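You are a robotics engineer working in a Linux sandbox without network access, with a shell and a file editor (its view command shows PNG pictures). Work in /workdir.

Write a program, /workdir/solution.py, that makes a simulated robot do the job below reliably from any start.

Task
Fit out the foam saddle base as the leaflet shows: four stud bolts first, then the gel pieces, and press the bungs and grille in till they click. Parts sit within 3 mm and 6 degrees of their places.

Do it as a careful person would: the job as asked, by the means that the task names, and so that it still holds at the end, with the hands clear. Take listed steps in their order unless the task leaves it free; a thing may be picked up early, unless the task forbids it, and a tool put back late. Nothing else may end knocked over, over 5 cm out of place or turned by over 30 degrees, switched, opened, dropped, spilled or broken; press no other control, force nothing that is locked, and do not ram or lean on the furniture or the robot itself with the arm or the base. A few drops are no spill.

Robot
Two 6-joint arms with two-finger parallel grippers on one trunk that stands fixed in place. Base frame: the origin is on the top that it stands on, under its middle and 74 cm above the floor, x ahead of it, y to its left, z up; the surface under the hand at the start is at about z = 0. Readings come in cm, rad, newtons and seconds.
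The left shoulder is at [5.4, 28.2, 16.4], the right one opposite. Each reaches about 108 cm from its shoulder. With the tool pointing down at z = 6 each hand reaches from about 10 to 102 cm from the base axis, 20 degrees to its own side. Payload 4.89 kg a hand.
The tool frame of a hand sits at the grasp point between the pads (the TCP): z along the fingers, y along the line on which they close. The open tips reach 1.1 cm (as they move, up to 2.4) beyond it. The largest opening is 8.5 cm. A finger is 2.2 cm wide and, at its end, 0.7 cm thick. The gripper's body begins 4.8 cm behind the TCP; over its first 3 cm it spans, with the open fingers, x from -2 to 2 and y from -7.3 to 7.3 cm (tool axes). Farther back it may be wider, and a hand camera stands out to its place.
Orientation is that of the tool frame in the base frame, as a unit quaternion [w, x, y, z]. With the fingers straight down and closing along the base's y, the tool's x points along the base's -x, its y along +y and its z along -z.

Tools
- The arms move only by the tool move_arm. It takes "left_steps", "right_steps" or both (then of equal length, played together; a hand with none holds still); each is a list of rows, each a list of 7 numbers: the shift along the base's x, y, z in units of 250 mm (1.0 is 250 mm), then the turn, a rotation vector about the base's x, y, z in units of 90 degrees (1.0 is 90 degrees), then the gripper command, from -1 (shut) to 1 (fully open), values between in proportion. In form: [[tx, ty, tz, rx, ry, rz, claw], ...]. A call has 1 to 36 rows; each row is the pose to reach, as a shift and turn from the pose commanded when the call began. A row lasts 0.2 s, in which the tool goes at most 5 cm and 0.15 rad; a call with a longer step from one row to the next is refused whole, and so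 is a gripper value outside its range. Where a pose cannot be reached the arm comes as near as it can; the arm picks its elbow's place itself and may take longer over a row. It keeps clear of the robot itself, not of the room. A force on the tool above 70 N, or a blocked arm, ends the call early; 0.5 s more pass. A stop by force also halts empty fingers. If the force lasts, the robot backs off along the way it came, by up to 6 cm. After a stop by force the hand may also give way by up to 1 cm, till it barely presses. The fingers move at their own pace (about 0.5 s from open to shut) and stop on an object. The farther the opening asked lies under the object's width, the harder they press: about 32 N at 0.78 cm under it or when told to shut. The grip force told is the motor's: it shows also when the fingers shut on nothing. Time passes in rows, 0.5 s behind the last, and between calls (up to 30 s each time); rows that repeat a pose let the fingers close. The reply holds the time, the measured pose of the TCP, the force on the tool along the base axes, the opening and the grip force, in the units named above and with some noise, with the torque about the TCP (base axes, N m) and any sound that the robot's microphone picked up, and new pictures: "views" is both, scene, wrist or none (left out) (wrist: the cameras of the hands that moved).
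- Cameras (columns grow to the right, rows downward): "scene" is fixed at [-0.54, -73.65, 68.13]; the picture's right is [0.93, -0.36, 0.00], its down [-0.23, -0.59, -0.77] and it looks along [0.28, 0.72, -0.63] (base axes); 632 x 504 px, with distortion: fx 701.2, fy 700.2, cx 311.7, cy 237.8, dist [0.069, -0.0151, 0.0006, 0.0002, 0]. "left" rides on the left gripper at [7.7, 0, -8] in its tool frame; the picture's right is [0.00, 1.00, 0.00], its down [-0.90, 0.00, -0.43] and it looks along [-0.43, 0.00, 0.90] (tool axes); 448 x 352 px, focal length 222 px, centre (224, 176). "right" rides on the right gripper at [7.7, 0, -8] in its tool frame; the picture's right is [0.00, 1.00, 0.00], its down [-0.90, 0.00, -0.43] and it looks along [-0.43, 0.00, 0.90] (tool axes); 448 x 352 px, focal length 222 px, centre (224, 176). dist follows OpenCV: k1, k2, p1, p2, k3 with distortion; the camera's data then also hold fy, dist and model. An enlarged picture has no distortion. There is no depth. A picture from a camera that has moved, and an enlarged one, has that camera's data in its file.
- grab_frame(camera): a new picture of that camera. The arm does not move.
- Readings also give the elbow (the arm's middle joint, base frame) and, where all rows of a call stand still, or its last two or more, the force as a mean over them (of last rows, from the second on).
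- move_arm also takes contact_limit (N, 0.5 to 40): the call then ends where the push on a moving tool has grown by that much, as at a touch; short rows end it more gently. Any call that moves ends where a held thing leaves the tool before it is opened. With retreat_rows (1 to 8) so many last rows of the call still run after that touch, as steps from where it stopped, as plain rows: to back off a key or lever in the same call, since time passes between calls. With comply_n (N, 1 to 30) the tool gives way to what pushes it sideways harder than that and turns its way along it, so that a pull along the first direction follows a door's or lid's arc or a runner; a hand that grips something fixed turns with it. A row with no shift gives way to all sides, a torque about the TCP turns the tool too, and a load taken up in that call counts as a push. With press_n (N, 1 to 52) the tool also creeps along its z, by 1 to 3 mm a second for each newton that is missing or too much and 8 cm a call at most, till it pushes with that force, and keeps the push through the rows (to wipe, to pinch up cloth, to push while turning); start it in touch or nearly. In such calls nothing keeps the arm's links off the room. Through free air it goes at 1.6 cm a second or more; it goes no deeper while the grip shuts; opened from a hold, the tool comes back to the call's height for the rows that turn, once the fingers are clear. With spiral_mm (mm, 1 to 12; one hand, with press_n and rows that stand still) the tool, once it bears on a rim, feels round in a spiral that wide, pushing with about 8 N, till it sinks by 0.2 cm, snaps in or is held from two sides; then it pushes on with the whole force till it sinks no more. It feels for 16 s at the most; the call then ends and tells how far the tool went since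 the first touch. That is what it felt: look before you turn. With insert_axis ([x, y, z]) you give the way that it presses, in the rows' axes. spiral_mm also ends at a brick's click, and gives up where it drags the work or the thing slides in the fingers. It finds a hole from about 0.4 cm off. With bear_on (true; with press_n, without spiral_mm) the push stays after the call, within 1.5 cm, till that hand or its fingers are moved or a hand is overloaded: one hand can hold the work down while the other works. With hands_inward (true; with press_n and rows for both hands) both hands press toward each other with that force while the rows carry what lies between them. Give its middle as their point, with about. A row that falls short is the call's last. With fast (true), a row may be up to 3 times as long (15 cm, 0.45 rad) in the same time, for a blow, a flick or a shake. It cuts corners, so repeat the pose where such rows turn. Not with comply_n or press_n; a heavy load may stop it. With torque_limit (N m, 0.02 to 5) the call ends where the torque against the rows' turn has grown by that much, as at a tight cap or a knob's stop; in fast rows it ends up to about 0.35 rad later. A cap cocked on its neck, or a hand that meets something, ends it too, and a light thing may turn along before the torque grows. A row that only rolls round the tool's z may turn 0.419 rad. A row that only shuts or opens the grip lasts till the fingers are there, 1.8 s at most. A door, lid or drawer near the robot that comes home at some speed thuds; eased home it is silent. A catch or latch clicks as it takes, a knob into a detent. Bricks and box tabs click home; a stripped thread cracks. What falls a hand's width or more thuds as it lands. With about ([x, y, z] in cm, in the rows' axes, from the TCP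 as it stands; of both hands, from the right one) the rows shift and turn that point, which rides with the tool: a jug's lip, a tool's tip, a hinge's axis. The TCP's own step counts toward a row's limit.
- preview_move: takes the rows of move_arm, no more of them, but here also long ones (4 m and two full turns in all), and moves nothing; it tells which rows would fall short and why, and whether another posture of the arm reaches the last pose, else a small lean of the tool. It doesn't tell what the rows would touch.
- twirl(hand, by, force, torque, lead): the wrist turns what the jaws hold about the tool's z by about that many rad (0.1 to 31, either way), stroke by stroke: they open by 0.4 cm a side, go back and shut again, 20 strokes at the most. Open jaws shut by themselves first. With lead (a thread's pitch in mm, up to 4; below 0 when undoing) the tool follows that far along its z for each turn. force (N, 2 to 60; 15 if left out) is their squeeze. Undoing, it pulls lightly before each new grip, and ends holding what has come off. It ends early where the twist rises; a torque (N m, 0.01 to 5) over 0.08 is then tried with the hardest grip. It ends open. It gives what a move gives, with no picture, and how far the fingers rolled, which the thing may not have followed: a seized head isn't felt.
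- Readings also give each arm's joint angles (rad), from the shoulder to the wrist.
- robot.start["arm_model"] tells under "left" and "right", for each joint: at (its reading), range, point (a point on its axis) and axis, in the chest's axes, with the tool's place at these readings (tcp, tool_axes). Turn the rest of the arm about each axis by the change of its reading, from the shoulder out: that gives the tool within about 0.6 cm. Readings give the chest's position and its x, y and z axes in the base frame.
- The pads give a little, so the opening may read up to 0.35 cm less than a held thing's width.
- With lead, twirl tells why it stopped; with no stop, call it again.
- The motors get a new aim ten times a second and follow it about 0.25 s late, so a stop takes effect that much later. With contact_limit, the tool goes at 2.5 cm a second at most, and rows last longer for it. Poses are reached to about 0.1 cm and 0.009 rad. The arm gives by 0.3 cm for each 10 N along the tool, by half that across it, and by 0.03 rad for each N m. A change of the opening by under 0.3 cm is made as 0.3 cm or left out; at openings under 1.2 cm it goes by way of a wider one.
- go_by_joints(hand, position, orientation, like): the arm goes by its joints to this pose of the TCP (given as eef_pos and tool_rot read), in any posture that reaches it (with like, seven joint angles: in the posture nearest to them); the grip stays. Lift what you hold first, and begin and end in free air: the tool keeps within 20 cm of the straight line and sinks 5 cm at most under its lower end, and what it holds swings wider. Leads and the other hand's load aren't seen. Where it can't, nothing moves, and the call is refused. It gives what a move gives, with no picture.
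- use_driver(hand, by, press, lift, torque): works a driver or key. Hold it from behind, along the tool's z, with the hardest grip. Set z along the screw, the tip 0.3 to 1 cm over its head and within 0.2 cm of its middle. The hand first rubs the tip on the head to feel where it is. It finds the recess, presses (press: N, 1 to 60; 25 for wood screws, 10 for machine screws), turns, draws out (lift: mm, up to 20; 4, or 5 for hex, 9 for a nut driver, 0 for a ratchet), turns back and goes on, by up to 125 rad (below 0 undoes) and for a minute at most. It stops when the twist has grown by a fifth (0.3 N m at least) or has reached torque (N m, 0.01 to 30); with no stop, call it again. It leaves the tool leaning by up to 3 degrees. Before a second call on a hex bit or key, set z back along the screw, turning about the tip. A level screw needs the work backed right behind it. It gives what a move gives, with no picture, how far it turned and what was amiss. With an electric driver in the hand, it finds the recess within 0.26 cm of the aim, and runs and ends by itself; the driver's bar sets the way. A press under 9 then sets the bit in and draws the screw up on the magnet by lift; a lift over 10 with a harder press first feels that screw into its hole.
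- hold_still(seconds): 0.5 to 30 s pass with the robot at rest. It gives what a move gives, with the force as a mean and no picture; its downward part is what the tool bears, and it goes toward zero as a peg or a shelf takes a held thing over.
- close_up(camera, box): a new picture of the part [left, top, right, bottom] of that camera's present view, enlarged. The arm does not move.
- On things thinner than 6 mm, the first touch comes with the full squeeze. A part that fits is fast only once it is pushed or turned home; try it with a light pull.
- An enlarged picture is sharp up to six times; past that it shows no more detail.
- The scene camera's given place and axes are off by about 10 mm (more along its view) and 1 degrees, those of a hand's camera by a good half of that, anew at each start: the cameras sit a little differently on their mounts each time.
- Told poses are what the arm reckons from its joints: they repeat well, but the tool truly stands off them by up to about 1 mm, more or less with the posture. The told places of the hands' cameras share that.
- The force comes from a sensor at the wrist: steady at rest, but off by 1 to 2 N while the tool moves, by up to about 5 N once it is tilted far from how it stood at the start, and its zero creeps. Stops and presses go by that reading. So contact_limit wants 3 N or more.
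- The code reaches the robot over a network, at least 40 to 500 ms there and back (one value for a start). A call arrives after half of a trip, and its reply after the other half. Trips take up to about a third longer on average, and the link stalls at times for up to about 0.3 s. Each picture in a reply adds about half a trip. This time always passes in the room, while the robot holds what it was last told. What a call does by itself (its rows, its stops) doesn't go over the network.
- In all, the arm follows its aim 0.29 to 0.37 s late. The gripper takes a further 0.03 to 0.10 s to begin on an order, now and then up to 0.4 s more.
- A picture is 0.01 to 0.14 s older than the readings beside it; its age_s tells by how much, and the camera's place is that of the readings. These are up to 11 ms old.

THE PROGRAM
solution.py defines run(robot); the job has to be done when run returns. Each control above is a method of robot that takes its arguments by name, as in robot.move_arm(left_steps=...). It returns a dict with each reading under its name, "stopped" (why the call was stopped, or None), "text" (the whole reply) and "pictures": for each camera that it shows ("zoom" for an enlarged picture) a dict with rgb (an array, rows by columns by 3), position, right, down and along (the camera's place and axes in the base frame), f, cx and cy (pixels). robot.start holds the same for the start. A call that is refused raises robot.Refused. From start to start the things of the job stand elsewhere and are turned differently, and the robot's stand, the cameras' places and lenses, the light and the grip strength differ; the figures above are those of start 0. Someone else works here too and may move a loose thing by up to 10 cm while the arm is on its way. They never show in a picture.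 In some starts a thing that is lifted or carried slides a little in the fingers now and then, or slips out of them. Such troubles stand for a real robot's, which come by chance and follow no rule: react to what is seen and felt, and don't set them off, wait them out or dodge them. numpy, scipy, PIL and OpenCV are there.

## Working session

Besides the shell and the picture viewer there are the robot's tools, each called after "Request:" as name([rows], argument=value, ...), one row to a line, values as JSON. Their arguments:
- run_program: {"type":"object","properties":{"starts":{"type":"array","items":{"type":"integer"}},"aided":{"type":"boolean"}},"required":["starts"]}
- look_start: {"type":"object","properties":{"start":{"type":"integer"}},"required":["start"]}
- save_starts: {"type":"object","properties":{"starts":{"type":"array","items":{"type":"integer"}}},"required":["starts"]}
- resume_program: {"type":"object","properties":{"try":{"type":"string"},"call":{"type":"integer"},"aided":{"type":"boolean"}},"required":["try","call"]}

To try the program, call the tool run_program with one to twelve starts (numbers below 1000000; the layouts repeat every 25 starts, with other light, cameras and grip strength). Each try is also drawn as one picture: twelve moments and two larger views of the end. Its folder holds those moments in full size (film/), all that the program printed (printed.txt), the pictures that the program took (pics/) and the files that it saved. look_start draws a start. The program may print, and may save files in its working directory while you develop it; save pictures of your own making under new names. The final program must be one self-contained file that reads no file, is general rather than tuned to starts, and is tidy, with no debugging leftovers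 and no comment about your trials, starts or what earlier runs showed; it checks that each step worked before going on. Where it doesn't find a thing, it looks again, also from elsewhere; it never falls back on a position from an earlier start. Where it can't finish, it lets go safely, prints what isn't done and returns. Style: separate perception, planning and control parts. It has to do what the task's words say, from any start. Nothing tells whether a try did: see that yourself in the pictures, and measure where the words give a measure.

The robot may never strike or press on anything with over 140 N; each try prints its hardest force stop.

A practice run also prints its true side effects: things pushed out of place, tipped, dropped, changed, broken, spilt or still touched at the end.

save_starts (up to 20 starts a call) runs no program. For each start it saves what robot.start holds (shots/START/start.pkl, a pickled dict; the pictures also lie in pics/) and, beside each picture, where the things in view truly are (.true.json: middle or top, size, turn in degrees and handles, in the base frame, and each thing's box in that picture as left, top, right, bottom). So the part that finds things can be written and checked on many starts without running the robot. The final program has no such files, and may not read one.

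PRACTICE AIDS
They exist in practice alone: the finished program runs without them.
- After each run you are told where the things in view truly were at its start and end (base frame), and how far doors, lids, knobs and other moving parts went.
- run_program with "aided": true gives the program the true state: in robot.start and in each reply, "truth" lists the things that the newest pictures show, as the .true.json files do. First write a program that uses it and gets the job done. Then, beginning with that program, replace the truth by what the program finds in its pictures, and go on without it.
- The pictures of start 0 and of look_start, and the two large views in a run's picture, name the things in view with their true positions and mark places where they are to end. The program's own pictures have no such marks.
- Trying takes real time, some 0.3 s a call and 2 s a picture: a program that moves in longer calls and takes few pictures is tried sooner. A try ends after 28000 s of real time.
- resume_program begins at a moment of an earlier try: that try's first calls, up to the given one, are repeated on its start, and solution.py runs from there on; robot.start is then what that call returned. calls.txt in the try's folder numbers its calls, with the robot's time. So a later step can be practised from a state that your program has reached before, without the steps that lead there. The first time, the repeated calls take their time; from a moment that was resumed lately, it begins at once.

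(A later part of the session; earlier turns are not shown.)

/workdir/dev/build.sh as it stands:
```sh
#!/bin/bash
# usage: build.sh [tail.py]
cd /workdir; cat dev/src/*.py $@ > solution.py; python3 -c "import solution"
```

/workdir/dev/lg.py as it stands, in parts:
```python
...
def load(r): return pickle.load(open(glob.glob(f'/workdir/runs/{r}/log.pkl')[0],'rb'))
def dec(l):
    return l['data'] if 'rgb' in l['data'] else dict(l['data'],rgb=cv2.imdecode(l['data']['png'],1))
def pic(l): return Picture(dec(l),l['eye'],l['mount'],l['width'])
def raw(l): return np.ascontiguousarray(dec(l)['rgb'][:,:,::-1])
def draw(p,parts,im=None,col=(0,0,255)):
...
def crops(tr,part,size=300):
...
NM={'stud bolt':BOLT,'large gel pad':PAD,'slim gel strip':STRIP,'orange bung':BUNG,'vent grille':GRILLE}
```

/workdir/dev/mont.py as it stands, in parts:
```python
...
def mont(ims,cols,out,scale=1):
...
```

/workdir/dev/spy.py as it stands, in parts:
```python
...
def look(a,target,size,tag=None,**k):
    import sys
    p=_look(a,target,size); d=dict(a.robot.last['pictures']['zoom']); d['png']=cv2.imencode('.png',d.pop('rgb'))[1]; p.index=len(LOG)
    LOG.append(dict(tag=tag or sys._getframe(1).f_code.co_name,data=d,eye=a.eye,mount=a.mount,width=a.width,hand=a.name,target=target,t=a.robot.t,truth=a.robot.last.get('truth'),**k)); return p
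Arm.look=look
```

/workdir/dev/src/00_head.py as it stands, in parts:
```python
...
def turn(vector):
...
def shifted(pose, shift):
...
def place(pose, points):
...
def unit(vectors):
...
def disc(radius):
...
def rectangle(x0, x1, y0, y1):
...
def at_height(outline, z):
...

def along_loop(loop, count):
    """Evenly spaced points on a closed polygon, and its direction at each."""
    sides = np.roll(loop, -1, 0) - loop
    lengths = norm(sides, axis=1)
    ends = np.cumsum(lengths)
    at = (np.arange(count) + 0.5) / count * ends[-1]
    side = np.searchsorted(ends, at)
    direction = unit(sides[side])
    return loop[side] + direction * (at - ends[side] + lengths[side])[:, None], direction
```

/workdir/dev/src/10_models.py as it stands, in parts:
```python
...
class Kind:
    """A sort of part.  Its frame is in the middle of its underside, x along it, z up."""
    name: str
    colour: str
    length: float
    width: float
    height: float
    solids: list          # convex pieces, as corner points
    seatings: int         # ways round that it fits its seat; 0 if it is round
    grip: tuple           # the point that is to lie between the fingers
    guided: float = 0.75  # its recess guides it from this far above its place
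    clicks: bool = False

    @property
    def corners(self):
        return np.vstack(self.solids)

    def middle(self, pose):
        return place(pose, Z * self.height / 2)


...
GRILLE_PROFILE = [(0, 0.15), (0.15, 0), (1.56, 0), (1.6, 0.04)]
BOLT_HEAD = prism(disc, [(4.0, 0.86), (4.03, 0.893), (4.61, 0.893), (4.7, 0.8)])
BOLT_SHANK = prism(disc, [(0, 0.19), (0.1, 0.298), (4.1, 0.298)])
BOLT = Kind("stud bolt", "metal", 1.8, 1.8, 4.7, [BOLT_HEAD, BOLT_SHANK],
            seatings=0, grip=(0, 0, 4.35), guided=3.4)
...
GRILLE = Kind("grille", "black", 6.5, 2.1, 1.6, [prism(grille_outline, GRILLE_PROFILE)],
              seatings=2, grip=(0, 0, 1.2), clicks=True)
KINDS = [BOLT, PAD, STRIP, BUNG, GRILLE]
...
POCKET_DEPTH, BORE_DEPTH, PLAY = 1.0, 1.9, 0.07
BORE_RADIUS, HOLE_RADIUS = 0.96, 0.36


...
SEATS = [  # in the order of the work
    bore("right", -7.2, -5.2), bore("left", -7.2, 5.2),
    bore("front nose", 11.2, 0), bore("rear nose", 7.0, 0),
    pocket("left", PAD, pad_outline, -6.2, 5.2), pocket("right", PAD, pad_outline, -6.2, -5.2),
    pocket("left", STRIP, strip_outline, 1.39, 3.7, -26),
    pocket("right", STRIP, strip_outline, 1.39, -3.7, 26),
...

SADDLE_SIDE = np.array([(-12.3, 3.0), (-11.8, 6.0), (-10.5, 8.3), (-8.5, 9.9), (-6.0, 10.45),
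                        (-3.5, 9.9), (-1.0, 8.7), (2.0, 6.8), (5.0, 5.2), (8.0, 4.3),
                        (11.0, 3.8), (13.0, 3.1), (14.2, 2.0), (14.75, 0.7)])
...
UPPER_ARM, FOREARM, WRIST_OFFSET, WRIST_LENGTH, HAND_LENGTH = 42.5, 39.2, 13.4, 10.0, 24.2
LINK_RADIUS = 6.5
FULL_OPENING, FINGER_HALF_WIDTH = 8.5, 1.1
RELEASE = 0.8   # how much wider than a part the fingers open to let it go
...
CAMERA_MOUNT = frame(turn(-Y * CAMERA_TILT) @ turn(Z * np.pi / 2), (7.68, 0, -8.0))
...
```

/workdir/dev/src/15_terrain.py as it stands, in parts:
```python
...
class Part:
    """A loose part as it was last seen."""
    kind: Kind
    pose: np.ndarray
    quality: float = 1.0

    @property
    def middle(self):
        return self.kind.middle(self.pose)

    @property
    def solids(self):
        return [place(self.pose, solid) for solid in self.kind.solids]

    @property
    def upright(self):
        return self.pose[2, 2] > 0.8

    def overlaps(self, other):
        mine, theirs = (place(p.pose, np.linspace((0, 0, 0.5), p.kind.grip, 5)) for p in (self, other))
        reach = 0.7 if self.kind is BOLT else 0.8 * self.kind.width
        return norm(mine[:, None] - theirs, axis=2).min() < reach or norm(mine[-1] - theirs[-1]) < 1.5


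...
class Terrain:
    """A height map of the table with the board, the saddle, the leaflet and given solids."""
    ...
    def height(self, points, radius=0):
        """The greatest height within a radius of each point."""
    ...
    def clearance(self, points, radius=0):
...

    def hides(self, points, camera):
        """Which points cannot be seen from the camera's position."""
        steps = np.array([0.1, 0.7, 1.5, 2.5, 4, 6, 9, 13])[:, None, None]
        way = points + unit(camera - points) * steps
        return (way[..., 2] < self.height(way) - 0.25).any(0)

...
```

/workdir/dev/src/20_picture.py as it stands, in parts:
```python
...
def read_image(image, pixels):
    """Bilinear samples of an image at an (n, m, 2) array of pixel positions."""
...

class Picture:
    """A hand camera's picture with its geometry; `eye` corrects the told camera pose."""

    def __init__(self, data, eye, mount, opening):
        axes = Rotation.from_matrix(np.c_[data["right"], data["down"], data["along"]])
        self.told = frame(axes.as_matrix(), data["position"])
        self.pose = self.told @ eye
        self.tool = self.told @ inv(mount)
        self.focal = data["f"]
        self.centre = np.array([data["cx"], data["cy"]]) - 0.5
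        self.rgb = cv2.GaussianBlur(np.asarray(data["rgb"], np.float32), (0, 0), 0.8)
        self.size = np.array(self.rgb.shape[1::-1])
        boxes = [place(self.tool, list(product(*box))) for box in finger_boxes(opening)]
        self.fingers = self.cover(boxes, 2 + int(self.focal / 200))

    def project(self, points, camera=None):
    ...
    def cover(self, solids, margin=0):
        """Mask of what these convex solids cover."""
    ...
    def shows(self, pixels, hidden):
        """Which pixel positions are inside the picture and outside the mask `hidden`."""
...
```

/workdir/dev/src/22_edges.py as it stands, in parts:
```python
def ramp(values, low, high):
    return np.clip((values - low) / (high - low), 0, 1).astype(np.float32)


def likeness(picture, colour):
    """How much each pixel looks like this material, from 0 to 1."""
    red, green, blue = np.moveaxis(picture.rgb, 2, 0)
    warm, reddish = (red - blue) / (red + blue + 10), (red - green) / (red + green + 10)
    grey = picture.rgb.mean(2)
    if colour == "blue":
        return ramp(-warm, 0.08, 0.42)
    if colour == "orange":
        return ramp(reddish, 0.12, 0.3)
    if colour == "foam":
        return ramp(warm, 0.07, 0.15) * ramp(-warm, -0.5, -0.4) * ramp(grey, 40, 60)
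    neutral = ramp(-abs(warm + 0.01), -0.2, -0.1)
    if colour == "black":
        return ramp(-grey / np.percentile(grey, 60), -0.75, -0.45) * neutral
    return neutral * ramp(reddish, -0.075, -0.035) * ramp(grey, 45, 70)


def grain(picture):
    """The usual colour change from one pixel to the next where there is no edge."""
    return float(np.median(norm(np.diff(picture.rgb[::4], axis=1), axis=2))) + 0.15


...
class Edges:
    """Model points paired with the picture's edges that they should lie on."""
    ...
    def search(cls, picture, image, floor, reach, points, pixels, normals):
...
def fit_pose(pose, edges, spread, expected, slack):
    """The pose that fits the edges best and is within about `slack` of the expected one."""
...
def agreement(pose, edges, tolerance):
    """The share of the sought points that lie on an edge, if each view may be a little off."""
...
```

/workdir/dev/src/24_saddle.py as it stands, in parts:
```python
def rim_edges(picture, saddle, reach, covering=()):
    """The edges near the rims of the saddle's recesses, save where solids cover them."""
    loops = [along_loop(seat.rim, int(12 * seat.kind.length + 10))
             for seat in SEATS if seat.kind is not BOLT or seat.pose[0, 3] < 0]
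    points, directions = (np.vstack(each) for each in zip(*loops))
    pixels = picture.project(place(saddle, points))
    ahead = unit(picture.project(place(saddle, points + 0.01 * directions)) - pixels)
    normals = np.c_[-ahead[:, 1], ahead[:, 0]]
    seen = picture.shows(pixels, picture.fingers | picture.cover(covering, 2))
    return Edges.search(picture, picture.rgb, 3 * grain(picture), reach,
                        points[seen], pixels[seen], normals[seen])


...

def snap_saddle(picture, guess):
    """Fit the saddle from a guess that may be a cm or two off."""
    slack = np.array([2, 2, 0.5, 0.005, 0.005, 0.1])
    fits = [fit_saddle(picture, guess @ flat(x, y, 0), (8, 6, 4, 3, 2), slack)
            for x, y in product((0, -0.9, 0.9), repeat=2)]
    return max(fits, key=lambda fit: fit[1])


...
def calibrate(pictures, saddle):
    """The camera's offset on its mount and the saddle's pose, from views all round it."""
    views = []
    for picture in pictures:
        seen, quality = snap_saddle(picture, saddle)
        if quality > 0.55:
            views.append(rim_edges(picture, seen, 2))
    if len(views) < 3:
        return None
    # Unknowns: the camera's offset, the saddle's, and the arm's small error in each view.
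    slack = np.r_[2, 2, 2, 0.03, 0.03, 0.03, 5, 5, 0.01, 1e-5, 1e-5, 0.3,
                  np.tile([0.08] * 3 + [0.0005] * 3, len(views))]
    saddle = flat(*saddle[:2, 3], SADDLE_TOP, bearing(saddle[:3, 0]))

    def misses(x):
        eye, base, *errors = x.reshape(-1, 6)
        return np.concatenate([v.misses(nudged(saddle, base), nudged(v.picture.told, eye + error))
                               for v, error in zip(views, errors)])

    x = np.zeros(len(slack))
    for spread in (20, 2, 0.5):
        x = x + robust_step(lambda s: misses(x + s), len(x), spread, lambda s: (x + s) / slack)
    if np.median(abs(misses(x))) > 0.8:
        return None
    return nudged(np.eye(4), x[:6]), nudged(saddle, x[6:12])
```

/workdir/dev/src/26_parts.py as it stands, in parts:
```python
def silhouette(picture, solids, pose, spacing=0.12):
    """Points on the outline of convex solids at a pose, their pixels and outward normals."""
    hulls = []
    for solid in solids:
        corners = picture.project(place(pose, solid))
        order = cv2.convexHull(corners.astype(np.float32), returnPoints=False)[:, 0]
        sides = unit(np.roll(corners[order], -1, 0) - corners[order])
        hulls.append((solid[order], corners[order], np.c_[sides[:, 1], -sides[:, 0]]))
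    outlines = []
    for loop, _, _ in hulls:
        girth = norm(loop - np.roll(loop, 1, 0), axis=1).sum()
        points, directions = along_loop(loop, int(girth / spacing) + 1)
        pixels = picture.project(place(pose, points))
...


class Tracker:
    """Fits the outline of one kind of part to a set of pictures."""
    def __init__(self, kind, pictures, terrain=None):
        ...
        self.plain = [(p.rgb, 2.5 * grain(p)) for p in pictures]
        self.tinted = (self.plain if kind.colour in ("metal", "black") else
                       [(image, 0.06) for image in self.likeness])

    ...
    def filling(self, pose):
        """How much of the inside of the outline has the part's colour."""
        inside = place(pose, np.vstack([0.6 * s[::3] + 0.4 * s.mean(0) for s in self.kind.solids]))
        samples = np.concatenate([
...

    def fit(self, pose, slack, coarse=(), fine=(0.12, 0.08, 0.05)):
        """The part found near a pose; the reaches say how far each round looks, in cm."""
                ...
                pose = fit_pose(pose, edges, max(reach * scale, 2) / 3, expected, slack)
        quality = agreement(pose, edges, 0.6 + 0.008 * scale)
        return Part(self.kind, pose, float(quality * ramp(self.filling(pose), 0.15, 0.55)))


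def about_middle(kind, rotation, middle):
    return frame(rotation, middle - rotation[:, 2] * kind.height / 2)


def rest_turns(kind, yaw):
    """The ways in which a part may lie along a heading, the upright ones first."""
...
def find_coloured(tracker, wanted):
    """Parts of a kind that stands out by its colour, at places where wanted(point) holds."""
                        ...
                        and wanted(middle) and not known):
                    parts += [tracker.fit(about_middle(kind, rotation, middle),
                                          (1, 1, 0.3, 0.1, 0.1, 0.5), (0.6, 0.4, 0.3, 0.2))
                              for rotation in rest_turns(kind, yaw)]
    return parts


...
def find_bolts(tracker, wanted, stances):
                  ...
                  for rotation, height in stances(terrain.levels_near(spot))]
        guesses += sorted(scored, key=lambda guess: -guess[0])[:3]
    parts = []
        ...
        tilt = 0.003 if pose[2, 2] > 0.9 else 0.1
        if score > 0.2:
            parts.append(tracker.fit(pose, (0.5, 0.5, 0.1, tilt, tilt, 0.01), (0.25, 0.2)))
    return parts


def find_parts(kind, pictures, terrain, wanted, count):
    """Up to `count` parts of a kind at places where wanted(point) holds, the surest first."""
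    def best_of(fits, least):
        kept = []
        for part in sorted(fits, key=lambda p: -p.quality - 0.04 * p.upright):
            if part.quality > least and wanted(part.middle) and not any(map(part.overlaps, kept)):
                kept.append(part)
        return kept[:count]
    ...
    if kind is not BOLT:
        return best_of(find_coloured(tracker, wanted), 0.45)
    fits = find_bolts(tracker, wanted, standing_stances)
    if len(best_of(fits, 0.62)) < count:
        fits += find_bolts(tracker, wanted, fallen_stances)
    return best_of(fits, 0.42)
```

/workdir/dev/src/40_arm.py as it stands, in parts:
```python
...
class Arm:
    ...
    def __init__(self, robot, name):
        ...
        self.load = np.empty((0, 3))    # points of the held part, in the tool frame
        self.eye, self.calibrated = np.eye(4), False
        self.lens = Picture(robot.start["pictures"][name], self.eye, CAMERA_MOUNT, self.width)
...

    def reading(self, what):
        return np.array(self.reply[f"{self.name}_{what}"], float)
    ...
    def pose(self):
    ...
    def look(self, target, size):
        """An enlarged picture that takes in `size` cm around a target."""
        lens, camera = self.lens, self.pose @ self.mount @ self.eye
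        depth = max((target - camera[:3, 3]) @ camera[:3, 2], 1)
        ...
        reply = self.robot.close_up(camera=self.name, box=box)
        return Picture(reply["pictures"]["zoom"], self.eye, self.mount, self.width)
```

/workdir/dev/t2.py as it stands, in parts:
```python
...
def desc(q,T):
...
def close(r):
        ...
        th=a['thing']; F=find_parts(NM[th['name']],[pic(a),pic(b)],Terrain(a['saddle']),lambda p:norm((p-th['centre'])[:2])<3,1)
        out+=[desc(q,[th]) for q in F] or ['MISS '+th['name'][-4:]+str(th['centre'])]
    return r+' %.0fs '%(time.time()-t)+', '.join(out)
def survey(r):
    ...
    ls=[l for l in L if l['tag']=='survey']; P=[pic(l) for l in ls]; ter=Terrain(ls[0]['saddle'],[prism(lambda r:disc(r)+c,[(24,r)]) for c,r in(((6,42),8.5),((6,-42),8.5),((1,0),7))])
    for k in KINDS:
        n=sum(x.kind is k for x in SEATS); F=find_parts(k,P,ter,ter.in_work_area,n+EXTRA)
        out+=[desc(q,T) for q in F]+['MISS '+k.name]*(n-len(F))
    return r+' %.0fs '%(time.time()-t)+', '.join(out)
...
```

View /workdir/view/a.png

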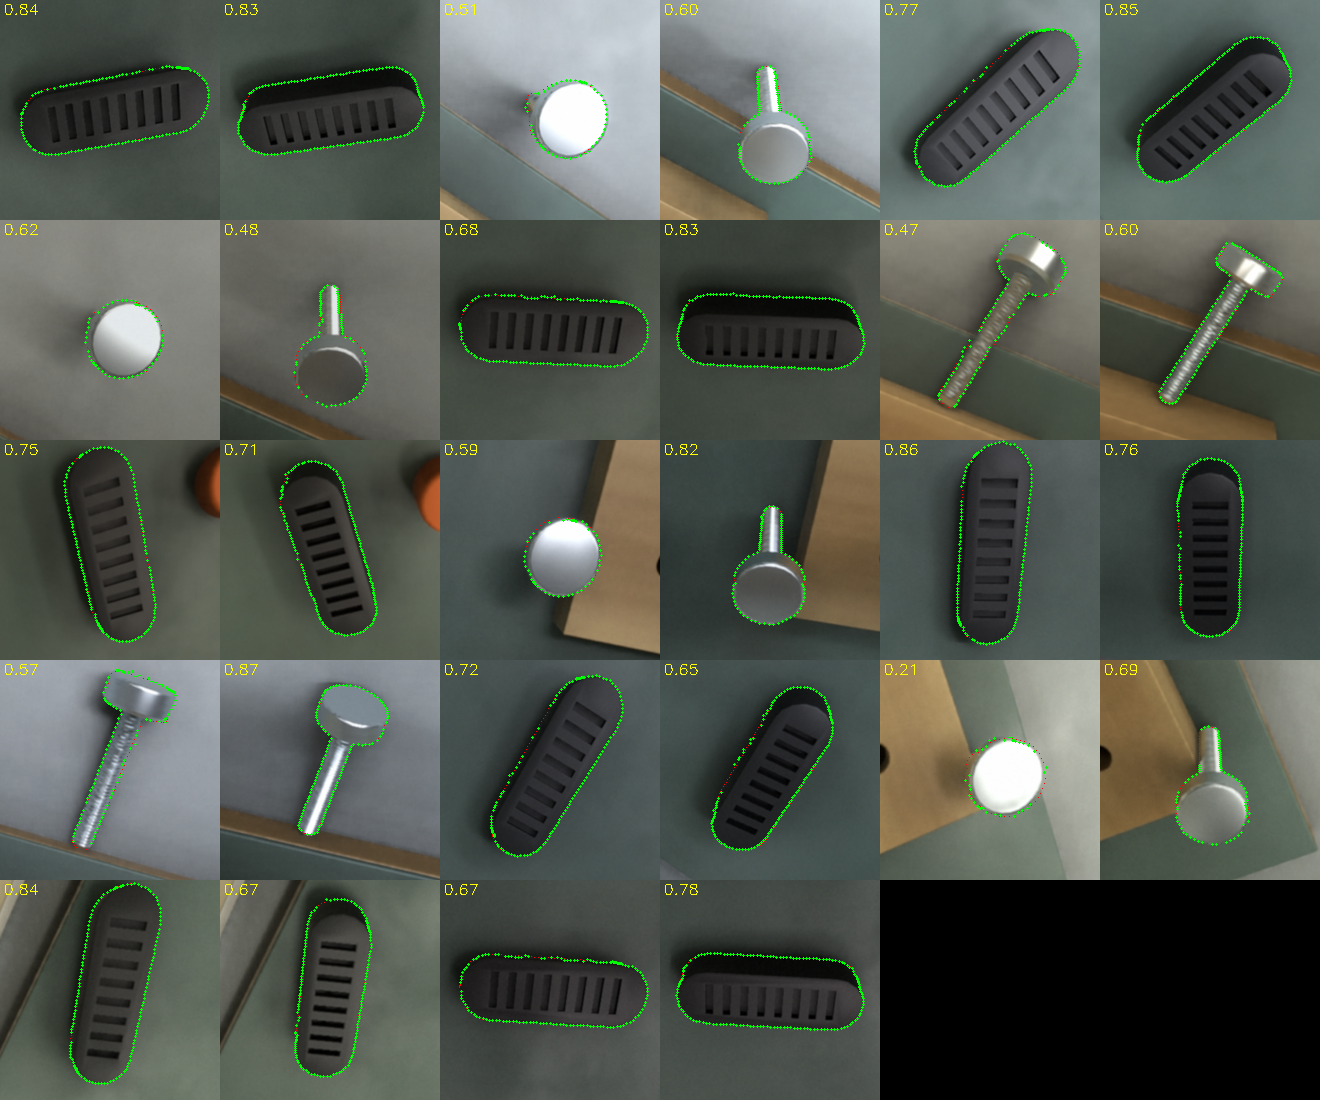

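```bash
cd /workdir/dev && python3 - <<'EOF'
from lg import *
acc=[]
for s in (1,5,7,13,17,23,43,59):
    ls=[l for l in load('011_start%d'%s) if l['tag']=='close']; out=[]
    for a,b in zip(ls[::2],ls[1::2]):
        th=a['thing']; k=NM[th['name']]
        if k is GRILLE:
            tr=Tracker(k,[pic(a),pic(b)],Terrain(a['saddle']))
            f=tr.fit(about_middle(k,turn(Z*np.radians(th['yaw']+90)),np.array(th['centre'])),(1,1,.01,.001,.001,.1),(.15,))
            for p in tr.pictures:
                r,g,b_=np.moveaxis(p.rgb,2,0); gr=(2*g-r-b_)/(2*g+r+b_+10); m=p.cover(f.solids); ring=p.cover(f.solids,15)&~p.cover(f.solids,4); far=~p.cover(f.solids,40)
                out+=[np.percentile(gr[x],[10,50,90]) for x in(m,ring)]+[np.percentile(g[m],80)/np.percentile(g,60)]
                G=np.stack(np.meshgrid(np.arange(-3,3.01,.02),np.arange(-1,1.01,.02)),-1); im=read_image(g.copy(),p.project(place(f.pose,np.dstack([G,G[...,0]*0+1.6])))); acc.append(im/np.median(im))
    print(s,*[np.round(o,3) for o in out])
m=np.mean(acc,0); m=(m+m[::-1,::-1])/2
from scipy.signal import find_peaks
d=abs(np.diff(m[35:66].mean(0))); print(find_peaks(d,height=d.max()/3)[0]*.02-2.99)
d=abs(np.diff(m[:,50:250].mean(1))); print(find_peaks(d,height=d.max()/3)[0]*.02-.99)
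EOF
```

```text
1 [-0.005  0.003  0.021] [0.033 0.043 0.058] 0.665 [-0.003  0.005  0.053] [0.045 0.053 0.069] 0.635
5 [-0.011 -0.008  0.028] [0.02  0.031 0.041] 0.723 [-0.01  -0.003  0.038] [0.041 0.048 0.059] 0.487
7 [-0.002  0.005  0.02 ] [0.039 0.047 0.062] 0.694 [-0.001  0.008  0.062] [0.04  0.053 0.072] 0.651
13 [0.004 0.008 0.023] [0.041 0.047 0.087] 0.745 [0.004 0.01  0.042] [0.047 0.055 0.07 ] 0.606
17 [-0.018 -0.011  0.007] [0.022 0.034 0.046] 0.65 [-0.02  -0.007  0.018] [0.043 0.049 0.054] 0.495
23 [-0.017 -0.011  0.016] [0.022 0.033 0.045] 0.663 [-0.018 -0.005  0.034] [0.042 0.048 0.057] 0.494
43 [0.008 0.014 0.034] [0.045 0.056 0.085] 0.558 [0.007 0.013 0.04 ] [0.04  0.05  0.068] 0.684
59 [-0.022 -0.014  0.002] [0.017 0.026 0.047] 0.731 [-0.021 -0.011  0.046] [0.019 0.034 0.049] 0.652
[-2.25 -1.97 -1.63 -1.37 -1.05 -0.77 -0.45 -0.17  0.17  0.45  0.77  1.05  1.37  1.63  1.97  2.25]
[-0.59  0.59]
```

```bash
cd /workdir/dev && python3 - <<'EOF'
from lg import *
A=[]
for s in (1,5,7,13,17,23,43,59):
    L=load('011_start%d'%s); sad=[l for l in L if l['tag']=='survey'][0]['saddle']
    for h in('right','left'):
        P=[pic(l) for l in L if l['tag']=='cal' and l['hand']==h]
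        pts=place(sad,at_height(disc(1.0)+(2.5,0),0)); c=np.median([np.median(read_image(p.rgb,p.project(pts)[None])[0],0) for p in P],0); A.append(c/c.mean())
        print(s,h[0],c.round(),round((2*c[1]-c[0]-c[2])/(2*c[1]+c[0]+c[2]),3),end=' | ')
    print()
print(np.mean(A,0))
EOF
```

```text
1 r [175. 158. 115.] 0.043 | 1 l [196. 179. 132.] 0.045 | 
5 r [221. 204. 160.] 0.035 | 5 l [214. 195. 149.] 0.035 | 
7 r [155. 137.  95.] 0.047 | 7 l [163. 144.  99.] 0.047 | 
13 r [186. 163. 111.] 0.046 | 13 l [188. 162. 112.] 0.038 | 
17 r [171. 156. 119.] 0.036 | 17 l [160. 144. 110.] 0.035 | 
23 r [169. 156. 120.] 0.038 | 23 l [155. 147. 116.] 0.042 | 
43 r [186. 168. 118.] 0.051 | 43 l [178. 157. 112.] 0.042 | 
59 r [151. 132.  96.] 0.033 | 59 l [175. 148. 103.] 0.032 | 
[1.176 1.054 0.77 ]
```

```bash
cd /workdir && python3 - <<'EOF'
p='/workdir/dev/src/20_picture.py'; s=open(p).read()
s=s.replace('''class Picture:
    """A hand camera's picture with its geometry; `eye` corrects the told camera pose."""

    def __init__(self, data, eye, mount, opening):''','''class Camera:
    """What is known of a hand camera."""

    def __init__(self, mount):
        self.mount = mount        # its told pose on the tool
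        self.eye = np.eye(4)      # its true pose, seen from the told one
        self.gain = np.ones(3)    # takes out its colour cast


class Picture:
    """A hand camera's picture with its geometry."""

    def __init__(self, data, camera, opening):''').replace("self.told @ eye","self.told @ camera.eye").replace("inv(mount)","inv(camera.mount)").replace('np.asarray(data["rgb"], np.float32)','np.float32(data["rgb"] * camera.gain)')
open(p,'w').write(s)

p='/workdir/dev/src/22_edges.py'; s=open(p).read()
a=s.index("    neutral = "); b=s.index("def grain")
s=s[:a]+'''    greenish = (2 * green - red - blue) / (2 * green + red + blue + 10)
    neutral = ramp(abs(warm), 0.2, 0.1)
    if colour == "metal":
        return neutral * ramp(greenish, 0.042, 0.022) * ramp(grey, 40, 60)
    shade = grey / np.percentile(grey, 60)
    return neutral * np.maximum(ramp(shade, 1.0, 0.7) * ramp(greenish, 0.035, 0.015),
                                ramp(shade, 0.45, 0.3))


'''+s[b:]
s=s.replace("ramp(-warm, -0.5, -0.4)","ramp(warm, 0.5, 0.4)").replace('''def ramp(values, low, high):
    return np.clip((values - low) / (high - low), 0, 1)''','''def ramp(values, none, full):
    return np.clip((values - none) / (full - none), 0, 1)''')
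open(p,'w').write(s)

p='/workdir/dev/src/24_saddle.py'; s=open(p).read()
s+='''def white_balance(pictures, saddle):
    """The colour gains that give the bare foam its usual tint."""
    bare = place(saddle, at_height(disc(1.0) + (2.5, 0), 0))
    colour = np.median([read_image(p.rgb, p.project(bare)[None]) for p in pictures], (0, 1, 2))
    return np.clip(FOAM_TINT * colour.mean() / colour, 0.8, 1.25)


'''
open(p,'w').write(s)

p='/workdir/dev/src/10_models.py'; s=open(p).read()
s=s.replace("BORE_RADIUS, HOLE_RADIUS = 0.96, 0.36\n","BORE_RADIUS = 0.96\nFOAM_TINT = np.array([1.176, 1.054, 0.77])\n")
s=s.replace("    clicks: bool = False\n","    clicks: bool = False\n    marks: tuple = ()     # outlines that show on its top alone\n")
s=s.replace("seatings=2, grip=(0, 0, 1.2), clicks=True)","seatings=2, grip=(0, 0, 1.2), clicks=True, marks=GRILLE_SLOTS)")
s=s.replace("BOLT_HEAD = ","GRILLE_SLOTS = [at_height(rectangle(x - 0.14, x + 0.14, -0.59, 0.59), 1.6)\n                for x in np.linspace(-2.11, 2.11, 8)]\nBOLT_HEAD = ")
s=s.replace("LINK_RADIUS = 6.5\n","LINK_RADIUS, PLINTH_RADIUS, PLINTH_TOP = 6.5, 8.5, 24.0\nTRUNK = at_height(disc(7) + (1, 0), 60)\n")
open(p,'w').write(s)

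p='/workdir/dev/src/26_parts.py'; s=open(p).read()
s=s.replace('''(self.plain if kind.colour in ("metal", "black") else
                       [(image, 0.06) for image in self.likeness])''','''self.plain if kind.colour == "metal" else [(i, 0.06) for i in self.likeness]''')
s=s.replace('''    def fit(self''','''    def marking(self, pose):
        """Above 0 if the marks of the part's top show where they should, below if they don't."""
        edges = [loop_edges(p, pose, self.kind.marks, 0.1, 2, p.fingers) for p in self.pictures
                 if self.kind.marks and unit(p.pose[:3, 3] - pose[:3, 3]) @ pose[:3, 2] > 0.3]
        return agreement(pose, edges, 1.0) - 0.3 if edges else 0.0

    def fit(self''').replace("0.6 + 0.008 * scale)\n","0.6 + 0.008 * scale) + 0.5 * self.marking(pose)\n")
s=s.replace("wanted, count):","wanted, count, least):").replace("best_of(find_coloured(tracker, wanted), 0.45)","best_of(find_coloured(tracker, wanted), least)").replace("best_of(fits, 0.42)","best_of(fits, least)").replace("best_of(fits, 0.62)","best_of(fits, 0.5)").replace("def best_of(fits, least)","def best_of(fits, quality)").replace("part.quality > least","part.quality > quality")
open(p,'w').write(s)

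p='/workdir/dev/src/24_saddle.py'; s=open(p).read()
a=s.index("def rim_edges"); b=s.index("def snap_saddle")
s=s[:a]+'''def loop_edges(picture, pose, loops, spacing, reach, hidden):
    """The edges near closed loops at a pose, outside the mask `hidden`."""
    samples = [along_loop(loop, spacing) for loop in loops]
    points, directions = (np.vstack(each) for each in zip(*samples))
    pixels = picture.project(place(pose, points))
    ahead = unit(picture.project(place(pose, points + 0.01 * directions)) - pixels)
    normals, seen = ahead[:, ::-1] * (-1, 1), picture.shows(pixels, hidden)
    return Edges.search(picture, picture.rgb, 3 * grain(picture), reach,
                        points[seen], pixels[seen], normals[seen])


def fit_saddle(picture, saddle, reaches, slack, rims=RIMS, covering=()):
    """The saddle's pose refined on the rims of its recesses, and how well they agree."""
    expected, hidden = saddle, picture.fingers | picture.cover(covering, 3)
    for reach in reaches:
        edges = [loop_edges(picture, saddle, rims, 0.18, reach, hidden)]
        saddle = fit_pose(saddle, edges, reach / 4, expected, np.array(slack))
    return saddle, agreement(saddle, edges, 1.2)


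'''+s[b:]
s=s.replace("rim_edges(picture, seen, 2)","loop_edges(picture, seen, RIMS, 0.18, 2, picture.fingers)").replace("slack = np.array([2, 2, 0.5, 0.005, 0.005, 0.1])","slack = (2, 2, 0.5, 0.005, 0.005, 0.1)")
open(p,'w').write(s)
p='/workdir/dev/src/10_models.py'; s=open(p).read()
s=s.replace("\nSADDLE_SIDE =","RIMS = [seat.rim for seat in SEATS if seat.kind is not BOLT or seat.pose[0, 3] < 0]\n\nSADDLE_SIDE =")
open(p,'w').write(s)
p='/workdir/dev/src/00_head.py'; s=open(p).read()
s=s.replace("def along_loop(loop, count):","def along_loop(loop, spacing):").replace("    at = (np.arange(count)","    count = int(ends[-1] / spacing) + 1\n    at = (np.arange(count)")
open(p,'w').write(s)
p='/workdir/dev/src/26_parts.py'; s=open(p).read()
s=s.replace('''        girth = norm(loop - np.roll(loop, 1, 0), axis=1).sum()
        points, directions = along_loop(loop, int(girth / spacing) + 1)''','''        points, directions = along_loop(loop, spacing)''')
open(p,'w').write(s)

p='/workdir/dev/src/40_arm.py'; s=open(p).read()
a=s.index("        self.eye, self.cal"); b=s.index("    def reading")
s=s[:a]+'''        self.lens = Picture(robot.start["pictures"][name], Camera(CAMERA_MOUNT), self.width)
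        self.camera = Camera(inv(self.pose) @ self.lens.told)

'''+s[b:]
s=s.replace("self.pose @ self.mount @ self.eye","self.pose @ self.camera.mount @ self.camera.eye").replace("self.eye, self.mount, self.width)","self.camera, self.width)")
open(p,'w').write(s)
p='/workdir/dev/spy.py'; s=open(p).read()
s=s.replace("eye=a.eye,mount=a.mount","eye=a.camera.eye,mount=a.camera.mount,gain=a.camera.gain")
open(p,'w').write(s)
p='/workdir/dev/lg.py'; s=open(p).read()
s=s.replace("def pic(l): return Picture(dec(l),l['eye'],l['mount'],l['width'])","""def pic(l):
    c=Camera(l['mount']); c.eye=l['eye']; c.gain=l.get('gain',c.gain); return Picture(dec(l),c,l['width'])""")
open(p,'w').write(s)
p='/workdir/dev/t2.py'; s=open(p).read()
s=s.replace("<3,1)","<3,1,.3)").replace("n+EXTRA)","n+EXTRA,.15)")
open(p,'w').write(s)
EOF
dev/build.sh; cd dev; python3 - <<'EOF'
from lg import *
for s in (1,5,7,13,17,23,43,59):
    L=load('011_start%d'%s); sad=[l for l in L if l['tag']=='survey'][0]['saddle']
    G={h:white_balance([pic(l) for l in L if l['tag']=='cal' and l['hand']==h],sad) for h in('left','right')}
    for l in L: l['gain']=G[l['hand']]
    pickle.dump(L,open('../runs/011_start%d/log.pkl'%s,'wb'))
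EOF
cd ..; export OMP_NUM_THREADS=1 OPENBLAS_NUM_THREADS=1; python3 dev/t2.py close;  python3 dev/t2.py survey x
```

```text
011_start1 2s bolt q0.72, bung q0.88, ille q0.74(e0.13 t8/0),  pad q0.78,  pad q0.84, trip q0.89, trip q0.76
011_start5 2s bolt q0.74, bolt q0.57, bolt q0.59, bolt q0.62, bung q0.86, bung q0.83, ille q0.60(e0.23 t13/0), trip q0.83, trip q0.79
011_start7 2s bolt q0.62, bolt q0.54, bolt q0.60, bolt q0.66, bung q0.89, bung q0.82, ille q1.08,  pad q0.76, trip q0.85, trip q0.90
011_start13 6s bolt q0.58, bolt q0.54, bolt q0.61, bolt q0.50, bung q0.90, bung q0.78, ille q0.58(e0.15 t15/0),  pad q0.75, trip q0.75, trip q0.83
011_start17 2s bolt q0.59, bolt q0.62, bolt q0.52, bung q0.80, bung q0.80, ille q0.79(e0.04 t6/0),  pad q0.75, trip q0.82, trip q0.78(e0.32 t89/90)
011_start23 6s bolt q0.53, bolt q0.72, bolt q0.77, bolt q0.67, bung q0.89, bung q0.89, ille q0.58(e0.09 t16/0),  pad q0.77, trip q0.87, trip q0.83
011_start43 13s bolt q0.64, bolt q0.48, bolt q0.64, bolt q0.65, bung q0.88, bung q0.82, ille q0.63(e0.17 t12/0),  pad q0.81, trip q0.83
011_start59 4s bolt q0.70, bolt q0.64, bolt q0.59, bung q0.89, bung q0.81, ille q0.68(e0.14 t5/0),  pad q0.77, trip q0.84, trip q0.89
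011_start1 90s bolt q0.62, bolt q0.58, bolt q0.56, bolt q0.46, bolt FALSE[13. 14.  2.] 0 q0.39,  pad q0.75,  pad q0.71, trip q0.74, trip q0.62, bung q0.90, bung q0.77, ille q1.10, ille FALSE[26. 13.  1.] 83 q0.21
011_start5 91s bolt q0.57, bolt q0.55, bolt q0.49, bolt q0.45, bolt FALSE[ 19. -14.   2.] 0 q0.42,  pad q0.85,  pad q0.77, trip q0.79, trip q0.71, trip FALSE[ 10. -30.   1.] 10 q0.23, bung q0.79, bung q0.75, ille q0.94, ille FALSE[47. -4.  2.] 77 q0.60
011_start7 51s bolt q0.60, bolt q0.58, bolt q0.52, bolt q0.50, bolt FALSE[48. -8.  2.] 0 q0.31,  pad q0.72,  pad q0.68, trip q0.82, trip q0.67, trip FALSE[ 24. -34.   1.] 20 q0.27, bung q0.79, bung q0.79, ille q1.09, ille FALSE[48.  1. -0.] 84 q0.74
011_start13 53s bolt q0.57, bolt q0.54, bolt q0.48, bolt FALSE[23.  9.  4.] 174 q0.37, bolt FALSE[24. -9.  4.] 179 q0.33,  pad q0.86,  pad q0.66,  pad FALSE[ 26. -47.   1.] 158 q0.15, trip q0.71, trip q0.63, bung q0.81, bung q0.80, ille q0.96, ille FALSE[52.  0.  1.] 177 q0.58
011_start17 50s bolt q0.67, bolt q0.49, bolt q0.43, bolt q0.40, bolt FALSE[46.  5.  4.] 0 q0.32,  pad q0.84,  pad q0.74,  pad FALSE[ 25. -46.   1.] 151 q0.16, trip q0.82, trip q0.71, trip FALSE[19. -9. -0.] 90 q0.39, bung q0.78, bung q0.77, ille q1.05, ille FALSE[31. 44.  1.] 168 q0.19
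011_start23 43s bolt q0.61, bolt q0.49, bolt q0.45, bolt q0.45(e0.68 t74/81), bolt FALSE[15. 18.  6.] 173 q0.34,  pad q0.77,  pad q0.74, trip q0.77, trip q0.69, bung q0.78, bung q0.75, ille q1.08, ille FALSE[19. 32.  2.] 78 q0.31
011_start43 56s bolt q0.63, bolt q0.53, bolt q0.52, bolt q0.47, bolt FALSE[30.  5.  4.] 177 q0.40,  pad q0.78,  pad q0.74, trip q0.84, trip q0.69, trip FALSE[ 10. -32.  -0.] 93 q0.38, bung q0.81, bung q0.76, ille q1.05, ille FALSE[ 14. -29.   1.] 81 q0.24
011_start59 51s bolt q0.63, bolt q0.51, bolt q0.48, bolt FALSE[ 25. -54.   0.] 84 q0.45, bolt q0.39,  pad q0.72,  pad q0.68, trip q0.86, trip q0.62, trip FALSE[ 28. -35.   0.] 89 q0.38, bung q0.78, bung q0.77, ille q1.07, ille FALSE[52. -0.  1.] 177 q0.55
```

```bash
cd /workdir && python3 - <<'EOF'
p='/workdir/dev/src/26_parts.py'; s=open(p).read()
s=s.replace('''place(pose, np.vstack([0.6 * s[::3] + 0.4 * s.mean(0) for s in self.kind.solids]))''','place(pose, self.kind.core)')
s=s.replace('''                    parts += [tracker.fit(about_middle(kind, rotation, middle),
                                          (1, 1, 0.3, 0.1, 0.1, 0.5), (0.6, 0.4, 0.3, 0.2))
                              for rotation in rest_turns(kind, yaw)]
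''','''                    for rotation in rest_turns(kind, yaw):
                        pose = about_middle(kind, rotation, middle)
                        pose = resting_on(kind, pose, z - kind.height / 2)
                        parts += [tracker.fit(pose, slack, (0.6, 0.4, 0.3, 0.2), (0.2, 0.12, 0.08, 0.05))
                                  for slack in (LYING_FLAT, LYING_ANYHOW)]
''')
s=s.replace('''def about_middle''','''LYING_FLAT, LYING_ANYHOW = (1, 1, 0.02, 0.001, 0.001, 0.5), (1, 1, 0.3, 0.1, 0.1, 0.5)


def resting_on(kind, pose, level):
    return shifted(pose, Z * (level - place(pose, kind.corners)[:, 2].min()))


def about_middle''')
s=s.replace('''            if part.quality > quality and wanted(part.middle) and not any(map(part.overlaps, kept)):
''','''            if (part.quality > quality and wanted(part.middle) and terrain.bears(part)
                    and not any(map(part.overlaps, kept))):
''')
s=s.replace('''        guesses += sorted(scored,''','''        scored = [guess for guess in scored if guess[0] > 0.15 and terrain.bears(Part(BOLT, guess[1]))]
        guesses += sorted(scored,''')
s=s.replace('''        if score > 0.2:
            parts.append(tracker.fit(pose, (0.5, 0.5, 0.1, tilt, tilt, 0.01), (0.25, 0.2)))
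''','''        parts.append(tracker.fit(pose, (0.5, 0.5, 0.1, tilt, tilt, 0.01), (0.25, 0.2)))
        parts[-1].score = score
''')
open(p,'w').write(s)
p='/workdir/dev/src/10_models.py'; s=open(p).read()
s=s.replace('''    def middle(''','''    @property
    def core(self):
        """Points well inside it."""
        return np.vstack([0.6 * solid[::3] + 0.4 * solid.mean(0) for solid in self.solids])

    def middle(''')
open(p,'w').write(s)
p='/workdir/dev/src/15_terrain.py'; s=open(p).read()
s=s.replace('''    def hides(''','''    def bears(self, part):
        """Whether a part could rest where it seems to be: neither sunk in nor afloat."""
        core = place(part.pose, part.kind.core)
        return ((core[:, 2] > self.height(core) - 0.1).mean() > 0.6
                and self.clearance(np.vstack(part.solids), 0.2) < 0.7)

    def hides(''')
open(p,'w').write(s)
p='/workdir/dev/t2.py'; s=open(p).read()
s=s.replace("out+=[desc(q,T) for q in F]+","out+=[desc(q,T)+(' s%.2f'%q.score if hasattr(q,'score') else '') for q in F]+").replace("for k in KINDS:","for k in (BOLT,GRILLE):").replace("out+=[desc(q,[th]) for q in F]","out+=[desc(q,[th])+(' s%.2f'%q.score if hasattr(q,'score') else '') for q in F]")
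open(p,'w').write(s)
EOF
dev/build.sh; export OMP_NUM_THREADS=1 OPENBLAS_NUM_THREADS=1; python3 dev/t2.py close;  python3 dev/t2.py survey x
```

```text
011_start1 1s bolt q0.72 s0.62, bung q0.88, ille q1.13,  pad q0.79,  pad q0.84, trip q0.89, trip q0.77
011_start5 1s bolt q0.74 s0.43, bolt q0.57 s0.57, bolt q0.59 s0.71, bolt q0.62 s0.62, bung q0.86, bung q0.83, ille q1.10, trip q0.83, trip q0.79
011_start7 2s bolt q0.62 s0.50, bolt q0.54 s0.47, bolt q0.60 s0.62, bolt q0.66 s0.58, bung q0.89, bung q0.82, ille q1.08,  pad q0.76, trip q0.86, trip q0.91
011_start13 3s bolt q0.58 s0.57, bolt q0.54 s0.39, bolt q0.61 s0.67, bolt q0.50 s0.61, bung q0.89, bung q0.77, ille q0.97,  pad q0.77, trip q0.76, trip q0.83
011_start17 2s bolt q0.59 s0.61, bolt q0.62 s0.68, bolt q0.52 s0.64, bung q0.80, bung q0.81, ille q1.11,  pad q0.74, trip q0.83, trip q0.78(e0.32 t89/90)
011_start23 2s bolt q0.53 s0.61, bolt q0.72 s0.50, bolt q0.77 s0.64, bolt q0.67 s0.58, bung q0.88, bung q0.89, ille q1.00,  pad q0.77, trip q0.87, trip q0.84
011_start43 4s bolt q0.64 s0.60, bolt q0.48 s0.59, bolt q0.64 s0.58, bolt q0.65 s0.60, bung q0.89, bung q0.81, ille q0.97,  pad q0.82, trip q0.84
011_start59 1s bolt q0.70 s0.64, bolt q0.64 s0.63, bolt q0.59 s0.63, bung q0.90, bung q0.81, ille q0.99,  pad q0.77, trip q0.87, trip q0.89
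011_start1 55s bolt q0.62 s0.62, bolt q0.58 s0.53, bolt q0.56 s0.69, bolt q0.46 s0.54, bolt FALSE[43. 10.  2.] 0 q0.31 s0.20, ille q1.10, ille FALSE[26. 13.  2.] 180 q0.26
011_start5 61s bolt q0.57 s0.67, bolt q0.55 s0.63, bolt q0.49 s0.69, bolt q0.45 s0.61, bolt FALSE[46. 43.  2.] 0 q0.39 s0.32, ille q0.97, ille FALSE[47. -4.  3.] 78 q0.63
011_start7 48s bolt q0.60 s0.56, bolt q0.58 s0.58, bolt q0.52 s0.20, bolt q0.50 s0.55, bolt FALSE[39. 55.  2.] 178 q0.44 s0.23, ille q1.09, ille FALSE[47. -0.  1.] 180 q0.58
011_start13 47s bolt q0.57 s0.62, bolt q0.54 s0.68, bolt q0.48 s0.72, bolt FALSE[51. 48.  2.] 0 q0.37 s0.17, bolt q0.37(e1.92 t98/105) s0.24, ille q0.96, ille FALSE[52.  0.  1.] 177 q0.58
011_start17 49s bolt q0.67 s0.51, bolt q0.49 s0.59, bolt q0.43 s0.59, bolt q0.40 s0.74, bolt FALSE[46. 17.  4.] 0 q0.33 s0.20, ille q1.05, ille FALSE[31. 44.  1.] 180 q0.21
011_start23 43s bolt q0.61 s0.62, bolt q0.49 s0.41, bolt q0.45 s0.62, bolt q0.45(e0.68 t74/81) s0.42, bolt FALSE[15. 18.  6.] 173 q0.34 s0.43, ille q1.08, ille FALSE[19. 32.  2.] 77 q0.31
011_start43 71s bolt q0.63 s0.62, bolt q0.53 s0.66, bolt q0.52 s0.64, bolt q0.47 s0.58, bolt FALSE[47. 45.  1.] 81 q0.26 s0.23, ille q1.05, ille FALSE[ 14. -28.   1.] 174 q0.21
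011_start59 67s bolt q0.63 s0.71, bolt q0.51 s0.62, bolt q0.48 s0.72, bolt FALSE[ 25. -54.   0.] 84 q0.45 s0.30, bolt q0.39 s0.53, ille q1.07, ille FALSE[52. -0.  1.] 74 q0.61
```

```bash
cd /workdir/dev && python3 - <<'EOF'
from lg import *
ims=[]
for s in (7,13,23):
    L=load('011_start%d'%s); ls=[l for l in L if l['tag']=='close']; n=0
    for a,b in zip(ls[::2],ls[1::2]):
        th=a['thing']; k=NM[th['name']]
        if k is BOLT and th['centre'][2]<3:
            ter=Terrain(a['saddle']); f=find_parts(k,[pic(a),pic(b)],ter,lambda p:True,1,.3)[0]
            tr=Tracker(k,[pic(l) for l in L if l['tag']=='survey'],ter); print(f.middle,th['centre'])
            ims+=crops(tr,f,220)
mont(ims,6,'../view/a.png')
EOF
```

```text
[10.167 24.966  2.361] [10.1, 24.9, 2.4]
[19.239 23.519  1.447] [19.2, 23.5, 1.4]
[15.749 17.512  3.595] [12.1, 21.0, 0.6]
```

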